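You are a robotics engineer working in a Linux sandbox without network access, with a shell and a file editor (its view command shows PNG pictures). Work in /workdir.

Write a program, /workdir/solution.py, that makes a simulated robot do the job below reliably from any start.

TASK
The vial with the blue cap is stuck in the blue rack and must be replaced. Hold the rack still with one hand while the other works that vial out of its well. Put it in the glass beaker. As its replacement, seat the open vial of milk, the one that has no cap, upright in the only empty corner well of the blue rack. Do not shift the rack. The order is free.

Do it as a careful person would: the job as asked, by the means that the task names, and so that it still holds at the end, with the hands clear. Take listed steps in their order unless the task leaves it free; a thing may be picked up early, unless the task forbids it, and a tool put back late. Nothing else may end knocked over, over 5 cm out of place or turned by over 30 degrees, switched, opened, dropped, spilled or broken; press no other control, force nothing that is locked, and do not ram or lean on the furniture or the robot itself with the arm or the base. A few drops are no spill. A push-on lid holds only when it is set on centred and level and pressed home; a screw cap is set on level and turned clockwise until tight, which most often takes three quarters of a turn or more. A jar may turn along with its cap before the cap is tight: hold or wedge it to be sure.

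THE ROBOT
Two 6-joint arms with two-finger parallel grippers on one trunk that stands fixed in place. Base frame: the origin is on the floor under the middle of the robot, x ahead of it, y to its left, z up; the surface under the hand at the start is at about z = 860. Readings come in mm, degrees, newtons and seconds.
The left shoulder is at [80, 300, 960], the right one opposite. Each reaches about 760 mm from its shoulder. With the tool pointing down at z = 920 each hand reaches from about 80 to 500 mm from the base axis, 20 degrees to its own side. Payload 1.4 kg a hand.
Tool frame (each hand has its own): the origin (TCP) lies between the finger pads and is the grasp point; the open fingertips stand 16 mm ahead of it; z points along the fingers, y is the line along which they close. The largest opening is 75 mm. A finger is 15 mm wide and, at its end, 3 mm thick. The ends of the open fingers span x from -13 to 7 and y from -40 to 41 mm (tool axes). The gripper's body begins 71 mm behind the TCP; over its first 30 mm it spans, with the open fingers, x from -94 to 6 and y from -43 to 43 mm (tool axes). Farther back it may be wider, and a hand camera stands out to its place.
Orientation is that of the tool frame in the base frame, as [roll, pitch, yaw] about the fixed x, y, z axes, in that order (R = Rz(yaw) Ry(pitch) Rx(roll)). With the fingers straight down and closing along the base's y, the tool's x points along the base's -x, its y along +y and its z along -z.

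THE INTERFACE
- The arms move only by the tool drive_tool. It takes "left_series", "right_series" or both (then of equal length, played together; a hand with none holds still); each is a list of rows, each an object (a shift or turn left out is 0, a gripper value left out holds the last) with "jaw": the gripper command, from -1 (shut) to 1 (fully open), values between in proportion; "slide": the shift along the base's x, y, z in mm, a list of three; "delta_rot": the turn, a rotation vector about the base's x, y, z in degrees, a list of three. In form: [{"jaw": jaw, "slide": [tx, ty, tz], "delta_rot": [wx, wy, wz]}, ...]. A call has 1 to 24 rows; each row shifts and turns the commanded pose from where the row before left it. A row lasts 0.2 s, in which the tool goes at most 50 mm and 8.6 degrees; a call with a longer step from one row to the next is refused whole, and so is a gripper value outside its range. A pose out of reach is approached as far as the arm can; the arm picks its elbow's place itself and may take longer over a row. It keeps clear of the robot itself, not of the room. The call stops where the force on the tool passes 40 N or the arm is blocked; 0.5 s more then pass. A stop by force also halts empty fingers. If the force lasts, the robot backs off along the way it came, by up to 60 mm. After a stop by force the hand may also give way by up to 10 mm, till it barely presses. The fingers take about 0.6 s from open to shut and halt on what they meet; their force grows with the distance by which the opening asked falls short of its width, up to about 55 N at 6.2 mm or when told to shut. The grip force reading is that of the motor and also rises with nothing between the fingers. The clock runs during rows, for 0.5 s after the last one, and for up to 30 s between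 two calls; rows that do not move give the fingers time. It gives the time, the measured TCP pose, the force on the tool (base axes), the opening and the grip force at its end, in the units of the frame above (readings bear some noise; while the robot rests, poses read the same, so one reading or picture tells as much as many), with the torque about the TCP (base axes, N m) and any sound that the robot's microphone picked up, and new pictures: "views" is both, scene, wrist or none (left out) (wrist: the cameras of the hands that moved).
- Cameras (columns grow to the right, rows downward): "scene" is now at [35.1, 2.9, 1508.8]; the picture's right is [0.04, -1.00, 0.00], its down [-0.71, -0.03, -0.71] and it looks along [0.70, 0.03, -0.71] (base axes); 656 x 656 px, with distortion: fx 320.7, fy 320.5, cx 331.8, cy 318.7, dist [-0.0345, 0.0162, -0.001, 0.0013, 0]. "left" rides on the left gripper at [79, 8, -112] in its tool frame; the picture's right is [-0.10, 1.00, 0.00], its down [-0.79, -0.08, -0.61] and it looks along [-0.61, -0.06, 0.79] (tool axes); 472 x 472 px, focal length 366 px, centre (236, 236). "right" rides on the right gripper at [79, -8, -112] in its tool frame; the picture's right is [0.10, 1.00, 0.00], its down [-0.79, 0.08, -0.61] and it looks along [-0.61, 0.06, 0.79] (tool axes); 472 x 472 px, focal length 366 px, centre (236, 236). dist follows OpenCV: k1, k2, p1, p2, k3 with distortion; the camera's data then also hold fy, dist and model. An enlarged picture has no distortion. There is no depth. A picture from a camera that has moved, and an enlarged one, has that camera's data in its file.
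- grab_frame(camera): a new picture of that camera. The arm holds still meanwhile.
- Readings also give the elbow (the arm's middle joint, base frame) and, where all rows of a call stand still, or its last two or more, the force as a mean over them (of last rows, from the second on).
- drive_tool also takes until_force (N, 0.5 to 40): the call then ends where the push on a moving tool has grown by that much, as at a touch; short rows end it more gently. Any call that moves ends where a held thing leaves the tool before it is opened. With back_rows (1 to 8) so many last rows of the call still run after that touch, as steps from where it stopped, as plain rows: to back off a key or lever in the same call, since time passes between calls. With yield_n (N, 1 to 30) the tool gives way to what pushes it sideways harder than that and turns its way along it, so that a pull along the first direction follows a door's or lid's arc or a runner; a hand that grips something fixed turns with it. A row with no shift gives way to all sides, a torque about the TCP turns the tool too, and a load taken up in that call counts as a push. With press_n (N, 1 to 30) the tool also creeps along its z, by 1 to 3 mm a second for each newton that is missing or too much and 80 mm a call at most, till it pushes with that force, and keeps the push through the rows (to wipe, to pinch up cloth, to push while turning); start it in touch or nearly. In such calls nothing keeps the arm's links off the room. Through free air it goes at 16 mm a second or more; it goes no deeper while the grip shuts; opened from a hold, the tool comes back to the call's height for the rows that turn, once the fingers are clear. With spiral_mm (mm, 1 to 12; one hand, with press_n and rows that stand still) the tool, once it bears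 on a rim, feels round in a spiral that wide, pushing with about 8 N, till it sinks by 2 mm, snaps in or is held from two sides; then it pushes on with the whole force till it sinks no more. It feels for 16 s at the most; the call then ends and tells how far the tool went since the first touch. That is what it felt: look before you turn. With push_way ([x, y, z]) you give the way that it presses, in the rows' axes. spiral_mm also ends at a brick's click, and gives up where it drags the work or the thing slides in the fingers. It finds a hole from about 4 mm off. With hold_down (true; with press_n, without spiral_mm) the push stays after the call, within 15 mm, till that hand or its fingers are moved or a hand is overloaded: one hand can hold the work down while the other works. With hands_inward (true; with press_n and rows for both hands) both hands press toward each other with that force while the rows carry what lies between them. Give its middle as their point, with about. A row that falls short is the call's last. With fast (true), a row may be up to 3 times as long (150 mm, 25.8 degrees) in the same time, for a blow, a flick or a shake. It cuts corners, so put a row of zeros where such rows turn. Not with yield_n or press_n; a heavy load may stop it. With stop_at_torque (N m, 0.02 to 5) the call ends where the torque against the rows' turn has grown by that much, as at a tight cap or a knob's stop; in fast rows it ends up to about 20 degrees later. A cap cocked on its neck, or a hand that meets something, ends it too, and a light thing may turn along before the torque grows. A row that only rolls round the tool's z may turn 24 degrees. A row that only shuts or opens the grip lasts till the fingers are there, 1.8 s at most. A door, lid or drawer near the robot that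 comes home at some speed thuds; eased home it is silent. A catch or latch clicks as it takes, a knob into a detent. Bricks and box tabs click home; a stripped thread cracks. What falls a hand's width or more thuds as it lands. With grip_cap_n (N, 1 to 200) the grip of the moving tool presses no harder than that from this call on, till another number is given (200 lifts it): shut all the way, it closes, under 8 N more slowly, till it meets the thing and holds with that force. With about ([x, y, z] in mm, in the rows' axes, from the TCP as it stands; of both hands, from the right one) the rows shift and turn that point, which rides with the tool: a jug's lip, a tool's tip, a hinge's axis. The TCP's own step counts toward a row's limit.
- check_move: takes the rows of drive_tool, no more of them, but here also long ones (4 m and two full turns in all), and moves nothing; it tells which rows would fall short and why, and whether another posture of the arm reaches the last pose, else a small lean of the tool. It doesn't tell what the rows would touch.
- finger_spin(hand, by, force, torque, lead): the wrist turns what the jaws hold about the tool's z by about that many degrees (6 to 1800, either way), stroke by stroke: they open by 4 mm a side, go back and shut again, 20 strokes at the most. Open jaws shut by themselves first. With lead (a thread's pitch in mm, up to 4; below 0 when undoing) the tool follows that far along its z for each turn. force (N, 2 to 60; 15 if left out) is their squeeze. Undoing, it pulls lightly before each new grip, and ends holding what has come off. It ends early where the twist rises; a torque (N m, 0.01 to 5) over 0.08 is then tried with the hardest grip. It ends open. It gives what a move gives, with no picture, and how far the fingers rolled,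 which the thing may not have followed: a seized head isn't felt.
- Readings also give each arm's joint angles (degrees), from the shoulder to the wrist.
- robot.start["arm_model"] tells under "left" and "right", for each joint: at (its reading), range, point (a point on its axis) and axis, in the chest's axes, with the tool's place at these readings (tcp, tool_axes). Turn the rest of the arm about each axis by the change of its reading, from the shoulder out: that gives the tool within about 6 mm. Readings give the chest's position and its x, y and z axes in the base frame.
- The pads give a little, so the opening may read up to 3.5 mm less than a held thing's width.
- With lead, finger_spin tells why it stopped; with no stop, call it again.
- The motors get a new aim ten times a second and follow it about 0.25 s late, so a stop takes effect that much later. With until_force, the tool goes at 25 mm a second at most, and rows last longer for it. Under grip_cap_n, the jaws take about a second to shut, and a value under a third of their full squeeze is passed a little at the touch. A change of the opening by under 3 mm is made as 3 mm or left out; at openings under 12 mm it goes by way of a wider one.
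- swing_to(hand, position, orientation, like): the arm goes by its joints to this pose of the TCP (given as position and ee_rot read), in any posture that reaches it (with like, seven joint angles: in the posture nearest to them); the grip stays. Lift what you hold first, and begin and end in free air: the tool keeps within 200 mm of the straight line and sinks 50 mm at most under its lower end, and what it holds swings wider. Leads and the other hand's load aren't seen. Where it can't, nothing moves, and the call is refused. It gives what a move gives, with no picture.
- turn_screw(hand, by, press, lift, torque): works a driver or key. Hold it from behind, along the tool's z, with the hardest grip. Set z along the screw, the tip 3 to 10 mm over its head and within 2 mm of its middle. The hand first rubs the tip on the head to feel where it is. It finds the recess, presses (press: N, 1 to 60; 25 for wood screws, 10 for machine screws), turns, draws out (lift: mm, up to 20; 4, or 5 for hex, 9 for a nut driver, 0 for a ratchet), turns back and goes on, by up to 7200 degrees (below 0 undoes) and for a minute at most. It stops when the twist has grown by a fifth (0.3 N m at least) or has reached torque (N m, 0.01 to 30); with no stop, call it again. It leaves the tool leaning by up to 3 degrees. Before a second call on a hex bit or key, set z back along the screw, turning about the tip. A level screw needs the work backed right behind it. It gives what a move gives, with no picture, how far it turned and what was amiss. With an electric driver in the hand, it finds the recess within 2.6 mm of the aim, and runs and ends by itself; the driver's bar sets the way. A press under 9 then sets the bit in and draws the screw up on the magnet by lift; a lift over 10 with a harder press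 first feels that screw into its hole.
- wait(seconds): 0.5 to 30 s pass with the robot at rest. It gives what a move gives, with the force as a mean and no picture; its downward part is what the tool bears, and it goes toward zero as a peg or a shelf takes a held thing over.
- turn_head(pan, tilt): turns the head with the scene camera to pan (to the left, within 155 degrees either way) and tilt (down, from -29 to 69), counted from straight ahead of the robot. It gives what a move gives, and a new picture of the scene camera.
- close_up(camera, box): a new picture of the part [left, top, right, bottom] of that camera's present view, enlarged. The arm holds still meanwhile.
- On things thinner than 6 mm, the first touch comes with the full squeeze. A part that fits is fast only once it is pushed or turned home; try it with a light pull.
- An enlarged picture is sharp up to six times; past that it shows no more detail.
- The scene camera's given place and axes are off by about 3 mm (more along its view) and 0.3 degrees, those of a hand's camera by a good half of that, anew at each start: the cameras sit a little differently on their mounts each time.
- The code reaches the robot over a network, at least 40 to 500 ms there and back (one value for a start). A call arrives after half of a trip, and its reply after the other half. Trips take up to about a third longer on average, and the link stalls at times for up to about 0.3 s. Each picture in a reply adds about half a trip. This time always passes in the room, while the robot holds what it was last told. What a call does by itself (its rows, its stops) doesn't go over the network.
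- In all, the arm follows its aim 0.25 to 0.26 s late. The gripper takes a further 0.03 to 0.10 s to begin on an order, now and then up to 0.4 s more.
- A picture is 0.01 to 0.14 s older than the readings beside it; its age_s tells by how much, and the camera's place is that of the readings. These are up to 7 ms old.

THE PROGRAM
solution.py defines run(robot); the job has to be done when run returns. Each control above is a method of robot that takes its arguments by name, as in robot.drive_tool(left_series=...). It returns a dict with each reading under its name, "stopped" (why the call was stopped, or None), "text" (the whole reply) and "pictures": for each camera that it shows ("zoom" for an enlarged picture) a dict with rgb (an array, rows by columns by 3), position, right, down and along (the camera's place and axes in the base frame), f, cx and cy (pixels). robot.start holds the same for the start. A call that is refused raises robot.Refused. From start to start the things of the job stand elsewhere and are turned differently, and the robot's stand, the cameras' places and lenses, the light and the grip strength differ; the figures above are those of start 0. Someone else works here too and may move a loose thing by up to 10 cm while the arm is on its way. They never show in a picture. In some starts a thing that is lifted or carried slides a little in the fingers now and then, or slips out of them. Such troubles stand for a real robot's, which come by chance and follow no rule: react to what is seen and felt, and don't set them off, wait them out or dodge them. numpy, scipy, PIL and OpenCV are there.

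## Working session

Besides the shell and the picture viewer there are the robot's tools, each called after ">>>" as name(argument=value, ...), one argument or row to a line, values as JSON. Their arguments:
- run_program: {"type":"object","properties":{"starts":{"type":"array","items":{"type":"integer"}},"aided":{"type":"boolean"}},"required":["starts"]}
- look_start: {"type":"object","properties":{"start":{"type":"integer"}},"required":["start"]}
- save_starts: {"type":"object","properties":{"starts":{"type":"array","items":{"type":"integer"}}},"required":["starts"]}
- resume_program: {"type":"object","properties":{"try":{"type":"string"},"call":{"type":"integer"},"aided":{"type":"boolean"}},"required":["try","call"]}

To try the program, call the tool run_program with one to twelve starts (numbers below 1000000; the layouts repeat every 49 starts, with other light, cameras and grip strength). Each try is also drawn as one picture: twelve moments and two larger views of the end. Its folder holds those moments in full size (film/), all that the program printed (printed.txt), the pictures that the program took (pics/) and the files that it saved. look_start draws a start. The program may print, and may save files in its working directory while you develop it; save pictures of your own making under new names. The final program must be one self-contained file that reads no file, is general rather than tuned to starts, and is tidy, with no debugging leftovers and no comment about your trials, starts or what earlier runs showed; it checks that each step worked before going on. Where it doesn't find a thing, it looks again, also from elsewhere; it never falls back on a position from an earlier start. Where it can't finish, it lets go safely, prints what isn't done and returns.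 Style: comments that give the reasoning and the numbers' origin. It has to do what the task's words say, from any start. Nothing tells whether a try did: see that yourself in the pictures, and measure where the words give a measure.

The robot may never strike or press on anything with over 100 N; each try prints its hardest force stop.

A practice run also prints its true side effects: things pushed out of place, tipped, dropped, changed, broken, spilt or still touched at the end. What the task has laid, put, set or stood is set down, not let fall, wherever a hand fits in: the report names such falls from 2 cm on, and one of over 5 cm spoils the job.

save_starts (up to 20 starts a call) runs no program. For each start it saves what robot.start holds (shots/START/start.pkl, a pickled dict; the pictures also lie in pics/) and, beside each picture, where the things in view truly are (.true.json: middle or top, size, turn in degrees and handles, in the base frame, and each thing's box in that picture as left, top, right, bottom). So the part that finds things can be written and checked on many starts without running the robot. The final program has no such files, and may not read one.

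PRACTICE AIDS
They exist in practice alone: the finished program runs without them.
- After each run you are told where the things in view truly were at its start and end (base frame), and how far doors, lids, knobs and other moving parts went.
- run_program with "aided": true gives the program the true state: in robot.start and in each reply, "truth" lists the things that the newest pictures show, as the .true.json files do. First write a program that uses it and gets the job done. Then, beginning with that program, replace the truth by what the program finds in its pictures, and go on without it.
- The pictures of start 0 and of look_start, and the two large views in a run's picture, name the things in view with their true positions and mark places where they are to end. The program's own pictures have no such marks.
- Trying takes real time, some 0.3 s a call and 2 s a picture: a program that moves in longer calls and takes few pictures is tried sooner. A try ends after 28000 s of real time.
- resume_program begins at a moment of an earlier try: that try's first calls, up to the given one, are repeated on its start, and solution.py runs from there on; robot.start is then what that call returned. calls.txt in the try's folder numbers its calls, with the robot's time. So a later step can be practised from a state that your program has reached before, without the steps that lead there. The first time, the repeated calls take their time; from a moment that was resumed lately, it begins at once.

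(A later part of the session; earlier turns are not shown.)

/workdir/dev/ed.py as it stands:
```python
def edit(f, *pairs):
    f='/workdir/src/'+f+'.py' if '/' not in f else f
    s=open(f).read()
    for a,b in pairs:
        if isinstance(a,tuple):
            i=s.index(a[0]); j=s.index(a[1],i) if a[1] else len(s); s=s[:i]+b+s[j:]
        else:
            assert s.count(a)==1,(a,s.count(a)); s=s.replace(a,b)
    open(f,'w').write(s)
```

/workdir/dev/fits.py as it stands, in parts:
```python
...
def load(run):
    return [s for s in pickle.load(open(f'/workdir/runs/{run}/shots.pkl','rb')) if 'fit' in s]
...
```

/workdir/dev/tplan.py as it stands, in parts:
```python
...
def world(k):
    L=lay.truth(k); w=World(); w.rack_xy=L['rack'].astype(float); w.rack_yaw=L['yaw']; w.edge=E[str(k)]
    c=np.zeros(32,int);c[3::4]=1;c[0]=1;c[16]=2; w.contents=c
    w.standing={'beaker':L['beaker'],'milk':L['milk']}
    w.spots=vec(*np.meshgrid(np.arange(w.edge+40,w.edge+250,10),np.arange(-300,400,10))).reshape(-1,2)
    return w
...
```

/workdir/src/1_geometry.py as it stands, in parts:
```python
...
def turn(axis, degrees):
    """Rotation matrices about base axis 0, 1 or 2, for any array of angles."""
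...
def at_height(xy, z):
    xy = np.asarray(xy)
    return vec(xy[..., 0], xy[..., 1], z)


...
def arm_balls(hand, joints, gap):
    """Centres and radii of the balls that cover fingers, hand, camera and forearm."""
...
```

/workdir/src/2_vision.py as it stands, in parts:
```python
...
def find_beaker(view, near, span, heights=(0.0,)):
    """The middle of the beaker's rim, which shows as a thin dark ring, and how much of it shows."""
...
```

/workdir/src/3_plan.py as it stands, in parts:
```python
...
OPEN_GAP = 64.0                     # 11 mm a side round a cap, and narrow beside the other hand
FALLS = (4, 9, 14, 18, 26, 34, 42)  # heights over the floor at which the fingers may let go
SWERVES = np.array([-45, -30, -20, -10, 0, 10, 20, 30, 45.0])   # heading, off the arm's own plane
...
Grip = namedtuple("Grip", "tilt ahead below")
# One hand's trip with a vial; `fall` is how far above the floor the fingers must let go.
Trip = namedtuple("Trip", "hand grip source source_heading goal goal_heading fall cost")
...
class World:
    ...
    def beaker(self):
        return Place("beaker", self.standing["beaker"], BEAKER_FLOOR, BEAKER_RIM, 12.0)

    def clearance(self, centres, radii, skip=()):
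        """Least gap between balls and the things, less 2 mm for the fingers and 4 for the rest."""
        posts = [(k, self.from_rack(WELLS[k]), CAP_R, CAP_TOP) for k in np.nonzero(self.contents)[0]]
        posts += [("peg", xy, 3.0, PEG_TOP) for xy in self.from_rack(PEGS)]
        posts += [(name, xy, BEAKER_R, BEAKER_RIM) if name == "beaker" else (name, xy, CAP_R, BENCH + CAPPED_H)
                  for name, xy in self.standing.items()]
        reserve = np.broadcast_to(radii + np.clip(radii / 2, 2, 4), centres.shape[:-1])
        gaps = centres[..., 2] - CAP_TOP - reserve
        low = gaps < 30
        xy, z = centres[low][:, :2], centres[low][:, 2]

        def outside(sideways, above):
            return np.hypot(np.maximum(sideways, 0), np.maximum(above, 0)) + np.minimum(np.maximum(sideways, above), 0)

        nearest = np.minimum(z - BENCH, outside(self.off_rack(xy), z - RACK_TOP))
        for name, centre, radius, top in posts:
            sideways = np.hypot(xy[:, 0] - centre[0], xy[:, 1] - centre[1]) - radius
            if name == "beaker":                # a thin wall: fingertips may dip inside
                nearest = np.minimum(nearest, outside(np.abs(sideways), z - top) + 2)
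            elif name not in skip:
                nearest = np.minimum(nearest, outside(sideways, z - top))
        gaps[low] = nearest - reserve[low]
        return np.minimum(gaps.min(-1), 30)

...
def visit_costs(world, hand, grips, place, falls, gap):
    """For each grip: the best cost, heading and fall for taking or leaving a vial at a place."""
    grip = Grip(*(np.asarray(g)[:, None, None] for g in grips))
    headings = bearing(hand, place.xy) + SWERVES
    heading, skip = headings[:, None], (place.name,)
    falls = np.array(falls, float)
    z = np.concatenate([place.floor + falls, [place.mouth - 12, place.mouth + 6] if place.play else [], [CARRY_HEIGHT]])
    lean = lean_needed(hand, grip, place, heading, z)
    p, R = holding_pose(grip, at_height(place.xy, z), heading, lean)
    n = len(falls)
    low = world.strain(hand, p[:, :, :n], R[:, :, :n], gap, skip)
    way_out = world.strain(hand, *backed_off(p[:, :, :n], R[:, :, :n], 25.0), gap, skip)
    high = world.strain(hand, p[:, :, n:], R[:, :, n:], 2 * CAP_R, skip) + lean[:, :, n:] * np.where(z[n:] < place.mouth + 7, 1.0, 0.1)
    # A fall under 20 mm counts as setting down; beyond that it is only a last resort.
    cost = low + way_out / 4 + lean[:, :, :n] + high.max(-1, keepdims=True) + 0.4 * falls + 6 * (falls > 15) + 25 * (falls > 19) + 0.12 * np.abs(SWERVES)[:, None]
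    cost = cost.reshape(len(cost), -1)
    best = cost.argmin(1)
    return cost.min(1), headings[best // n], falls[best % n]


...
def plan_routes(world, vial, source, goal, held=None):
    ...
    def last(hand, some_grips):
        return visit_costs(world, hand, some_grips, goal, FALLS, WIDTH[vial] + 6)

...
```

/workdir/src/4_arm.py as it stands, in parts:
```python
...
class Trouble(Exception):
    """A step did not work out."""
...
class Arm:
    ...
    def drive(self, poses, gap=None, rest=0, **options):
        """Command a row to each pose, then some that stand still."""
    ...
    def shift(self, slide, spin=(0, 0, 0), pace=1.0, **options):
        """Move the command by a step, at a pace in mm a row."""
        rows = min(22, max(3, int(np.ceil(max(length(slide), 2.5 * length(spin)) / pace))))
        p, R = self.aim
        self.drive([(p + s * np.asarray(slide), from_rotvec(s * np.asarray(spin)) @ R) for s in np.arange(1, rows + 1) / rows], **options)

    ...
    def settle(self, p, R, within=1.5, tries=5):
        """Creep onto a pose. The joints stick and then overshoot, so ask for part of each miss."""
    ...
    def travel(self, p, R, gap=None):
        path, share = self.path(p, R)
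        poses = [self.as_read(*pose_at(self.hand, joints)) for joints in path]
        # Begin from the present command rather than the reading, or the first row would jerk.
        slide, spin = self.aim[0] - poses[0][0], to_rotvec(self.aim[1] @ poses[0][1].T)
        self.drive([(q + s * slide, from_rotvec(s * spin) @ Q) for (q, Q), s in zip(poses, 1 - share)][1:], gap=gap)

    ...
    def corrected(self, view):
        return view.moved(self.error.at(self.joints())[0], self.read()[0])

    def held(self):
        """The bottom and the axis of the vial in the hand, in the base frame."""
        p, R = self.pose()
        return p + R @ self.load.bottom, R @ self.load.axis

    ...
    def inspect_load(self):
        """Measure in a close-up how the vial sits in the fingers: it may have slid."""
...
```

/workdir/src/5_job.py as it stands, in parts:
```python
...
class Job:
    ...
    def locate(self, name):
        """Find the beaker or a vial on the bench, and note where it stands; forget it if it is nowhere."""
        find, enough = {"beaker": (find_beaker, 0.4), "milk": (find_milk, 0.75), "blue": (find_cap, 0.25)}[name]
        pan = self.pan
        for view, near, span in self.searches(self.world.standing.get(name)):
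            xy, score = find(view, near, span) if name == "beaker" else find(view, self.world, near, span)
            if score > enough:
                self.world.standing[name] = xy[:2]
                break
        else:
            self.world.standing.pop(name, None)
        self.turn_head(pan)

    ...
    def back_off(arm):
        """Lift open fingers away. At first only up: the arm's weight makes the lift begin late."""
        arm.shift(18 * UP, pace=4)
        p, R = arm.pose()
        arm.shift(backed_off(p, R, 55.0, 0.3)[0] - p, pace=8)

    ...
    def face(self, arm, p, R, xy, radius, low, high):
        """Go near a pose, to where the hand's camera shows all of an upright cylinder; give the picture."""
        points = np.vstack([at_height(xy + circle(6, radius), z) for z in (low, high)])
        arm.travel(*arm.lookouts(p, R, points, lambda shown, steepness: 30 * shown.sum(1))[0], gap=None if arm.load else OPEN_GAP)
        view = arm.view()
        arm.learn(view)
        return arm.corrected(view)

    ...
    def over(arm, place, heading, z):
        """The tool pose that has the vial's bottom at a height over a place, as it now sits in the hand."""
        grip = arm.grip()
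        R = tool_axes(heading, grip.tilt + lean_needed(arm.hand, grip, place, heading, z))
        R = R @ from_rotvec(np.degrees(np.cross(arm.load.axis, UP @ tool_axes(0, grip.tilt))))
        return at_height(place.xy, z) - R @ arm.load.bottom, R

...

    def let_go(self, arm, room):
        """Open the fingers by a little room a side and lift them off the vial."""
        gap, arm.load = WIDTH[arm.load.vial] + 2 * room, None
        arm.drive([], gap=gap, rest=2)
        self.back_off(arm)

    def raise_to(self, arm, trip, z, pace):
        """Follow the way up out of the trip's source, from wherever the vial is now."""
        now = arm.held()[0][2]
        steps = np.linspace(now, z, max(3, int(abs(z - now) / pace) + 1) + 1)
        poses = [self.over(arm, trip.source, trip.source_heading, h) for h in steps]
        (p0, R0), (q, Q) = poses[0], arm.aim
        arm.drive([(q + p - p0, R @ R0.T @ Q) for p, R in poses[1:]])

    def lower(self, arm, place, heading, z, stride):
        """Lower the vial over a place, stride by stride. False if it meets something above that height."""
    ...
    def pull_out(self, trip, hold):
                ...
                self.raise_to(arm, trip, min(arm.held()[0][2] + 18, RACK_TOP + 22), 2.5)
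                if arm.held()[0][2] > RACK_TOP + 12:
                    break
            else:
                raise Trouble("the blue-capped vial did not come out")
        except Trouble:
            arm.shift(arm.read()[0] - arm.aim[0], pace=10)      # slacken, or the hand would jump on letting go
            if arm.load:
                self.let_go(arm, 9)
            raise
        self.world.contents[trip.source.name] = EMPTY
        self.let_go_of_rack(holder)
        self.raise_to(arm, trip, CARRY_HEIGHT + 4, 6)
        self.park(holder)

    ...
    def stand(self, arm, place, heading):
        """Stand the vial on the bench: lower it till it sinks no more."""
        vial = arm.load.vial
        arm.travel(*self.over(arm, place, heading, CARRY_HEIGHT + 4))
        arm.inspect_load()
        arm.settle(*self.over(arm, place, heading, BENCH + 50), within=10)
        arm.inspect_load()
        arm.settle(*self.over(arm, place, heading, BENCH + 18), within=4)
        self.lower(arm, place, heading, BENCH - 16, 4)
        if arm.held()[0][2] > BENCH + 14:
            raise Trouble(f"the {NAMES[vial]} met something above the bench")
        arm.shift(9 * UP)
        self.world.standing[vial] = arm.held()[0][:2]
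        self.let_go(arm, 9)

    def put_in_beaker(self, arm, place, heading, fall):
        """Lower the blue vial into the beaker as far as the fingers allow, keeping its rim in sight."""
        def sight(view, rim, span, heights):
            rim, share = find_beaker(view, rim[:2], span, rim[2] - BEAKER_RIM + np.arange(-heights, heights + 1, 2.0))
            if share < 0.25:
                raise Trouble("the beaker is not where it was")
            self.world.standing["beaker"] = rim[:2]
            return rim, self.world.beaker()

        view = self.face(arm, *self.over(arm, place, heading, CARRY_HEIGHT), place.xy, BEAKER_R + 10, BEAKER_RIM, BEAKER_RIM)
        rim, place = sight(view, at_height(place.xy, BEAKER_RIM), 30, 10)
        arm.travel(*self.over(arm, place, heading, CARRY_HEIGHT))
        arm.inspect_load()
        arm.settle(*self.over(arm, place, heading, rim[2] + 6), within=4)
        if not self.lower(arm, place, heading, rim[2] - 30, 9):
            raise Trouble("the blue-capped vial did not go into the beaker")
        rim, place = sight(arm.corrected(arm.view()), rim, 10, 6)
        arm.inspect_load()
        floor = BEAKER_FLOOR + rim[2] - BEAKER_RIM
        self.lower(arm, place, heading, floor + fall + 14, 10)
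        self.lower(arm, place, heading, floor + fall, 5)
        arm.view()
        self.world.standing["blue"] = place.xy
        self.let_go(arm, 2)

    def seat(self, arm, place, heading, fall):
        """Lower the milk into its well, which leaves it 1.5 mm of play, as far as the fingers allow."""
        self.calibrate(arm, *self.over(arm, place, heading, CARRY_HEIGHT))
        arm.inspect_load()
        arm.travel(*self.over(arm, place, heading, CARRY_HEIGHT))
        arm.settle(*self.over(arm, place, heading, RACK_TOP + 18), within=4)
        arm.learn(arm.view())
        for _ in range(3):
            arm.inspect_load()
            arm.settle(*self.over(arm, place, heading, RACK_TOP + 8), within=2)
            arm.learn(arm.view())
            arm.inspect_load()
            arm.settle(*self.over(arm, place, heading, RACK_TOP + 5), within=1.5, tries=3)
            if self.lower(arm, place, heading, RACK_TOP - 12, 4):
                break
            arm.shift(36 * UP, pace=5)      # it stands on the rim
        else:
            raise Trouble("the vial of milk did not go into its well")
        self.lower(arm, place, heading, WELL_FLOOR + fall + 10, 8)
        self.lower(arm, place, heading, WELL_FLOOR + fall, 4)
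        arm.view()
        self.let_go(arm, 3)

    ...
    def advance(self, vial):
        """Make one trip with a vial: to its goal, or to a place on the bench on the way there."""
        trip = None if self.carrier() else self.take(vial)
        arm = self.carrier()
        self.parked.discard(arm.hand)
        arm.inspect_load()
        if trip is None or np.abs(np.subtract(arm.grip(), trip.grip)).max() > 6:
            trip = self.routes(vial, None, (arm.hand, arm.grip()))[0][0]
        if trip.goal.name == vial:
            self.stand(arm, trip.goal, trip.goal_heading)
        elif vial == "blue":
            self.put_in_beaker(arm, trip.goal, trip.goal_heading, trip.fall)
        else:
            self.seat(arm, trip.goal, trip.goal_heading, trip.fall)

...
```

```bash
cd /workdir/dev; python3 - <<'EOF'
from ed import edit
edit('3_plan',
("FALLS = (4, 9, 14, 18, 26, 34, 42)  # heights over the floor at which the fingers may let go",
 "FALLS = (4, 9, 14, 16, 18, 22, 28, 35, 42)      # heights over the floor at which the fingers may let go\nRELEASE_GAP = {\"blue\": 45.0, \"milk\": 41.0}      # barely open in the beaker, or the fingers would wedge in its rim"),
('''            if name == "beaker":                # a thin wall: fingertips may dip inside
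                nearest = np.minimum(nearest, outside(np.abs(sideways), z - top) + 2)''',
'''            if name == "beaker":                # a wall 2 mm thick: fingertips may dip inside
                nearest = np.minimum(nearest, outside(np.abs(sideways + 0.5) - 1, z - top))'''),
("goal, FALLS, WIDTH[vial] + 6)","goal, FALLS, RELEASE_GAP[vial])"),
("    cost = low + way_out / 4 + lean[:, :, :n] + high.max(-1, keepdims=True) + 0.4 * falls + 6 * (falls > 15) + 25 * (falls > 19) + 0.12 * np.abs(SWERVES)[:, None]\n",
 "    drop = 0.4 * falls + 3 * np.clip(falls - 14, 0, 4) + 25 * (falls > 19)\n    cost = low + way_out / 4 + lean[:, :, :n] + high.max(-1, keepdims=True) + drop + 0.12 * np.abs(SWERVES)[:, None]\n"),
("""# One hand's trip with a vial; `fall` is how far above the floor the fingers must let go.""","""# One hand's trip with a vial; `fall` is how far above the floor the fingers will have to let go."""))
edit('5_job',
('"blue": (find_cap, 0.25)','"blue": (find_cap, 0.4)'),
(('    def let_go(self','    def raise_to'),'''    def release_height(self, arm, place, heading):
        """How low the vial, as it now sits in the hand, can go before the opened fingers lack room."""
        heights = place.floor + np.arange(2, FALLS[-1] + 3)
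        joints = np.array([arm.joints(self.over(arm, place, heading, z)) for z in heights])
        clear = self.world.clearance(*arm_balls(arm.hand, joints, RELEASE_GAP[arm.load.vial]), (place.name,))
        return heights[np.argmax(np.minimum(clear, 0))]

    def let_go(self, arm, gap):
        arm.load = None
        arm.drive([], gap=gap, rest=2)
        self.back_off(arm)

'''),
("                self.let_go(arm, 9)\n            raise","                self.let_go(arm, OPEN_GAP)\n            raise"),
("        self.world.standing[vial] = arm.held()[0][:2]\n        self.let_go(arm, 9)","        self.world.standing[vial] = arm.held()[0][:2]\n        self.let_go(arm, WIDTH[vial] + 18)"),
(('    def put_in_beaker','    def seat'),'''    def put_in_beaker(self, arm, place, heading):
        """Lower the blue vial into the beaker as far as the fingers allow, keeping its rim in sight."""
        def sight(view, rim, span, heights):
            rim, share = find_beaker(view, rim[:2], span, rim[2] - BEAKER_RIM + np.arange(-heights, heights + 1, 2.0))
            if share < 0.28:
                raise Trouble("the beaker is not where it was")
            # Seen so flat, the rim looks 3 mm nearer than it is.
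            self.world.standing["beaker"] = rim[:2] + 3 * turn(2, heading)[:2, 0]
            return rim, self.world.beaker()

        view = self.face(arm, *self.over(arm, place, heading, CARRY_HEIGHT), place.xy, BEAKER_R + 10, BEAKER_RIM, BEAKER_RIM)
        rim, place = sight(view, at_height(place.xy, BEAKER_RIM), 30, 10)
        arm.travel(*self.over(arm, place, heading, CARRY_HEIGHT))
        arm.inspect_load()
        arm.settle(*self.over(arm, place, heading, rim[2] + 6), within=4)
        if not self.lower(arm, place, heading, rim[2] - 30, 9):
            raise Trouble("the blue-capped vial did not go into the beaker")
        rim, place = sight(arm.corrected(arm.view()), rim, 10, 6)
        arm.inspect_load()
        z = self.release_height(arm, place, heading) + rim[2] - BEAKER_RIM
        self.lower(arm, place, heading, z + 12, 10)
        self.lower(arm, place, heading, z, 4)
        arm.view()
        arm.load, self.world.standing["blue"] = None, place.xy
        for gap in (RELEASE_GAP["blue"], RELEASE_GAP["blue"] - 4):
            arm.drive([], gap=gap, rest=2)
            arm.shift(34 * UP, pace=4)
            if sight(arm.corrected(arm.view()), rim + 10 * UP, 14, 16)[0][2] < rim[2] + 9:
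                break
            arm.shift(-34 * UP, pace=4)     # the fingers have wedged in the rim and taken the beaker along
        self.back_off(arm)

'''),
("    def seat(self, arm, place, heading, fall):","    def seat(self, arm, place, heading):"),
('''        self.lower(arm, place, heading, WELL_FLOOR + fall + 10, 8)
        self.lower(arm, place, heading, WELL_FLOOR + fall, 4)
        arm.view()
        self.let_go(arm, 3)''','''        z = self.release_height(arm, place, heading)
        self.lower(arm, place, heading, z + 10, 8)
        self.lower(arm, place, heading, z, 4)
        arm.view()
        self.let_go(arm, RELEASE_GAP["milk"])'''),
("self.put_in_beaker(arm, trip.goal, trip.goal_heading, trip.fall)","self.put_in_beaker(arm, trip.goal, trip.goal_heading)"),
("self.seat(arm, trip.goal, trip.goal_heading, trip.fall)","self.seat(arm, trip.goal, trip.goal_heading)"))
EOF
python3 tplan.py | sed -E 's/ s[-+][0-9]+\/[-+][0-9]+//g; s/ +/ /g' | cut -c1-150
```

```text
 0 y 16 L t52 a6 o16 f16 c60 H[-92 -46] t62 c47 | NO MILK 4s
 1 y 108 L t44 a5 o16 f0 c9 > R t46 a5 o16 f14 c37 H[-138 0] t56 c33 | L t65 a7 o19 f14 c46 4s
 2 y -6 L t52 a6 o16 f0 c24 > R t44 a5 o16 f14 c27 H[-92 -46] t83 c77 | NO MILK 3s
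 3 y -1 R t52 a6 o16 f16 c57 H[-138 0] t40 c25 | R t71 a11 o19 f14 c80 6s
 4 y-101 L t36 a4 o16 f0 c7 > R t46 a5 o16 f14 c40 H[138 -46] t52 c31 | R t48 a5 o23 f14 c16 5s
 5 y 180 L t52 a6 o16 f0 c24 > R t46 a5 o16 f14 c28 H[138 0] t65 c42 | L t52 a6 o23 f14 c19 4s
 6 y 170 L t68 a7 o16 f0 c30 > R t46 a5 o16 f14 c28 H[138 0] t62 c42 | L t56 a6 o23 f14 c22 3s
 7 y -93 R t62 a7 o12 f16 c69 H[-92 0] t32 c22 | R t48 a5 o23 f14 c14 5s
 8 y -25 L t44 a5 o16 f0 c8 > R t46 a5 o16 f14 c31 H[138 -46] t83 c78 | L t54 a6 o23 f14 c34 3s
 9 y -73 L t46 a5 o16 f14 c37 H[138 0] t48 c31 | R t48 a5 o23 f14 c13 2s
10 y 180 L t48 a5 o16 f0 c9 > R t36 a4 o16 f14 c26 H[0 0] t65 c66 | L t54 a6 o23 f14 c22 3s
11 y -93 R t46 a5 o16 f14 c48 H[-92 0] t28 c22 | R t42 a5 o23 f14 c14 2s
12 y 103 L t52 a6 o16 f0 c19 > R t46 a5 o16 f14 c28 H[-92 0] t48 c25 | L t42 a5 o19 f14 c33 2s
13 y 19 L t50 a6 o16 f0 c28 > R t44 a5 o16 f14 c27 H[-92 -46] t62 c46 | L t59 a10 o15 f42 c139 3s
14 y -10 L t48 a5 o16 f0 c9 > R t46 a5 o16 f14 c28 H[-92 -46] t83 c73 | L t65 a11 o27 f14 c50 3s
15 y 75 L t46 a5 o16 f0 c52 > R t54 a6 o16 f16 c58 H[-138 0] t44 c26 | L t68 a7 o19 f14 c50 2s
16 y 84 L t46 a5 o16 f0 c34 > R t46 a5 o16 f14 c39 H[-138 0] t56 c33 | L t65 a7 o23 f14 c37 2s
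17 y-169 L t59 a6 o12 f14 c68 H[46 0] t62 c55 | L t36 a4 o19 f14 c15 3s
18 y 113 L t44 a5 o16 f0 c10 > R t46 a5 o16 f14 c29 H[-138 0] t48 c28 | R t32 a4 o27 f0 c0 > L t48 a5 o23 f14 c15 3s
19 y 94 L t44 a5 o16 f0 c23 > R t46 a5 o16 f14 c29 H[-138 0] t48 c27 | L t48 a5 o23 f14 c28 2s
20 y -89 L t48 a5 o16 f0 c9 > R t48 a5 o16 f14 c32 H[138 0] t48 c32 | R t48 a5 o23 f14 c13 3s
21 y-104 R t46 a5 o16 f14 c47 H[-92 -46] t20 c24 | R t40 a5 o23 f14 c13 2s
22 y 103 L t44 a5 o16 f0 c14 > R t46 a5 o16 f14 c38 H[-138 0] t62 c39 | L t44 a5 o23 f14 c14 3s
23 y 151 L t48 a5 o16 f0 c9 > R t59 a6 o12 f14 c62 H[92 0] t62 c54 | L t62 a7 o23 f14 c37 2s
24 y 96 L t44 a5 o16 f0 c23 > R t46 a5 o16 f14 c38 H[-138 0] t62 c43 | R t40 a5 o27 f0 c1 > L t54 a6 o23 f14 c24 3s
25 y 89 L t54 a6 o16 f0 c72 > R t46 a5 o16 f14 c39 H[-138 0] t48 c27 | R t40 a5 o27 f0 c1 > L t65 a7 o19 f14 c35 3s
26 y 78 L t44 a5 o16 f0 c19 > R t36 a4 o16 f14 c26 H[-138 0] t48 c26 | R t52 a6 o27 f0 c14 > L t44 a5 o23 f14 c26 3s
27 y 76 L t44 a5 o16 f14 c46 H[-138 0] t46 c26 | L t65 a7 o19 f14 c40 2s
28 y-169 L t48 a5 o16 f0 c10 > R t46 a5 o16 f14 c30 H[138 0] t48 c28 | R t48 a5 o19 f14 c18 4s
29 y 86 L t44 a5 o16 f0 c12 > R t32 a4 o16 f14 c25 H[-138 0] t40 c25 | L t65 a7 o19 f14 c48 2s
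30 y -88 L t36 a4 o16 f0 c7 > R t48 a5 o16 f14 c32 H[138 -46] t59 c34 | R t54 a6 o23 f14 c21 3s
31 y 179 L t48 a5 o16 f0 c9 > R t36 a4 o16 f14 c26 H[138 0] t56 c33 | L t48 a5 o23 f14 c14 2s
33 y 178 L t48 a5 o16 f0 c10 > R t48 a5 o16 f14 c35 H[138 0] t54 c32 | L t62 a7 o23 f14 c27 2s
34 y -81 R t48 a5 o16 f14 c44 H[-92 0] t16 c23 | R t40 a5 o23 f14 c13 2s
35 y -67 R t46 a5 o16 f14 c48 H[-138 0] t12 c21 | R t48 a5 o23 f14 c14 2s
36 y 91 L t46 a5 o16 f0 c44 > R t48 a5 o16 f14 c41 H[-138 0] t56 c34 | R t36 a4 o27 f0 c1 > L t59 a6 o23 f14 c29 2s
37 y -98 R t46 a5 o16 f14 c49 H[-92 0] t32 c24 | R t48 a5 o23 f14 c14 2s
38 y -91 R t65 a7 o12 f16 c75 H[-92 -46] t20 c21 | R t48 a5 o23 f14 c13 3s
39 y -79 L t48 a5 o16 f0 c8 > R t48 a5 o16 f14 c49 H[138 -46] t65 c42 | R t62 a7 o23 f14 c27 3s
40 y 2 R t59 a6 o12 f14 c67 H[92 0] t52 c42 | R t71 a11 o19 f14 c69 4s
41 y-166 L t48 a5 o16 f0 c10 > R t48 a5 o16 f14 c45 H[138 0] t54 c31 | L t50 a6 o23 f14 c18 3s
42 y 174 L t44 a5 o16 f0 c8 > R t46 a5 o16 f14 c29 H[138 0] t50 c30 | R t50 a6 o19 f14 c19 4s
43 y 88 L t46 a5 o16 f0 c54 > R t52 a6 o16 f16 c57 H[-138 0] t46 c26 | L t62 a7 o19 f14 c40 2s
44 y 155 L t48 a5 o16 f0 c8 > R t44 a5 o16 f14 c27 H[92 0] t62 c57 | L t65 a7 o23 f14 c31 3s
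45 y-173 L t48 a5 o16 f0 c9 > R t46 a5 o16 f14 c30 H[138 0] t50 c29 | R t56 a6 o19 f14 c25 2s
46 y 89 L t46 a5 o16 f0 c20 > R t46 a5 o16 f14 c28 H[-138 0] t48 c27 | R t56 a6 o27 f0 c15 > L t46 a5 o19 f14 c19 3s
47 y 176 L t46 a5 o16 f0 c9 > R t44 a5 o16 f14 c27 H[138 0] t52 c31 | R t54 a6 o19 f14 c25 3s
48 y 92 L t44 a5 o16 f0 c11 > R t32 a4 o16 f14 c25 H[-138 0] t46 c26 | R t36 a4 o27 f0 c1 > L t44 a5 o23 f14 c16 4s
```

```bash
cd /workdir/dev; python3 - <<'EOF'
from ed import edit
edit('1_geometry',
("""FINGER_BALLS = np.array([[5.5, 1.5, 14.5, 1.5], [-4.5, 1.5, 14.5, 1.5], [5, 2, 8, 2], [4, 3, 0, 3],
                         [-17, 3, 0, 3], [3, 4, -10, 4], [2, 5, -20, 5], [-33, 5, -20, 5],
                         [-1, 8, -38, 8], [-52, 8, -42, 8], [-5, 12, -58, 12], [-45, 12, -58, 12],
                         [-85, 12, -58, 12]], float)""",
"""FINGER_BALLS = np.array([[6, 2, 15, 1], [-4.5, 1.5, 14.5, 1.5], [6, 3.3, 9, 1], [6, 4.3, 4, 1], [6, 5.2, -1, 1],
                         [6, 6.2, -6, 1], [-17, 3, 0, 3], [3, 4.5, -12, 4], [2, 5, -20, 5], [-33, 5, -20, 5],
                         [-1, 8, -38, 8], [-52, 8, -42, 8], [-5, 12, -58, 12], [-45, 12, -58, 12],
                         [-85, 12, -58, 12]], float)"""))
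edit('3_plan',("((12, 16), CAPPED_H)","((12, 15), CAPPED_H)"),("2.5 * np.maximum(16 - overlap, 0)","3 * np.maximum(15 - overlap, 0)"),
("drop = 0.4 * falls + 3 * np.clip(falls - 14, 0, 4) + 25","drop = 0.4 * falls + 4 * (falls > 17) + 25"))
EOF
python3 tplan.py 1 3 7 10 15 17 21 23 38 40 43 13| sed -E 's/ s[-+][0-9]+\/[-+][0-9]+//g; s/ +/ /g' | cut -c1-150
```

```text
 1 y 108 L t44 a5 o15 f0 c9 > R t50 a6 o15 f16 c37 H[-138 0] t56 c34 | L t65 a7 o19 f16 c46 3s
 3 y -1 R t52 a6 o15 f16 c55 H[-138 0] t40 c26 | R t74 a11 o15 f9 c79 4s
 7 y -93 R t62 a7 o12 f18 c66 H[-92 0] t32 c23 | R t48 a5 o23 f16 c14 3s
10 y 180 L t48 a5 o15 f0 c8 > R t32 a4 o15 f16 c24 H[0 0] t65 c66 | L t54 a6 o23 f16 c22 2s
15 y 75 L t46 a5 o15 f0 c50 > R t56 a6 o15 f18 c54 H[-138 0] t44 c26 | L t68 a7 o19 f14 c50 2s
17 y-169 L t59 a6 o15 f18 c66 H[46 0] t62 c55 | L t36 a4 o23 f16 c15 3s
21 y-104 R t48 a5 o15 f16 c47 H[-92 -46] t20 c23 | R t40 a5 o23 f16 c12 3s
23 y 151 L t48 a5 o15 f0 c8 > R t59 a6 o15 f18 c59 H[-46 0] t65 c54 | L t62 a7 o23 f16 c36 2s
38 y -91 R t65 a7 o12 f18 c70 H[-92 -46] t20 c22 | R t48 a5 o23 f16 c13 4s
40 y 2 R t65 a7 o12 f18 c66 H[92 0] t52 c42 | L t56 a10 o15 f16 c67 4s
43 y 88 L t46 a5 o15 f0 c52 > R t52 a6 o15 f16 c55 H[-138 0] t46 c26 | L t59 a6 o23 f16 c40 2s
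13 y 19 L t50 a6 o15 f0 c27 > R t42 a5 o15 f16 c28 H[-92 -46] t62 c45 | L t59 a10 o15 f42 c129 4s
```

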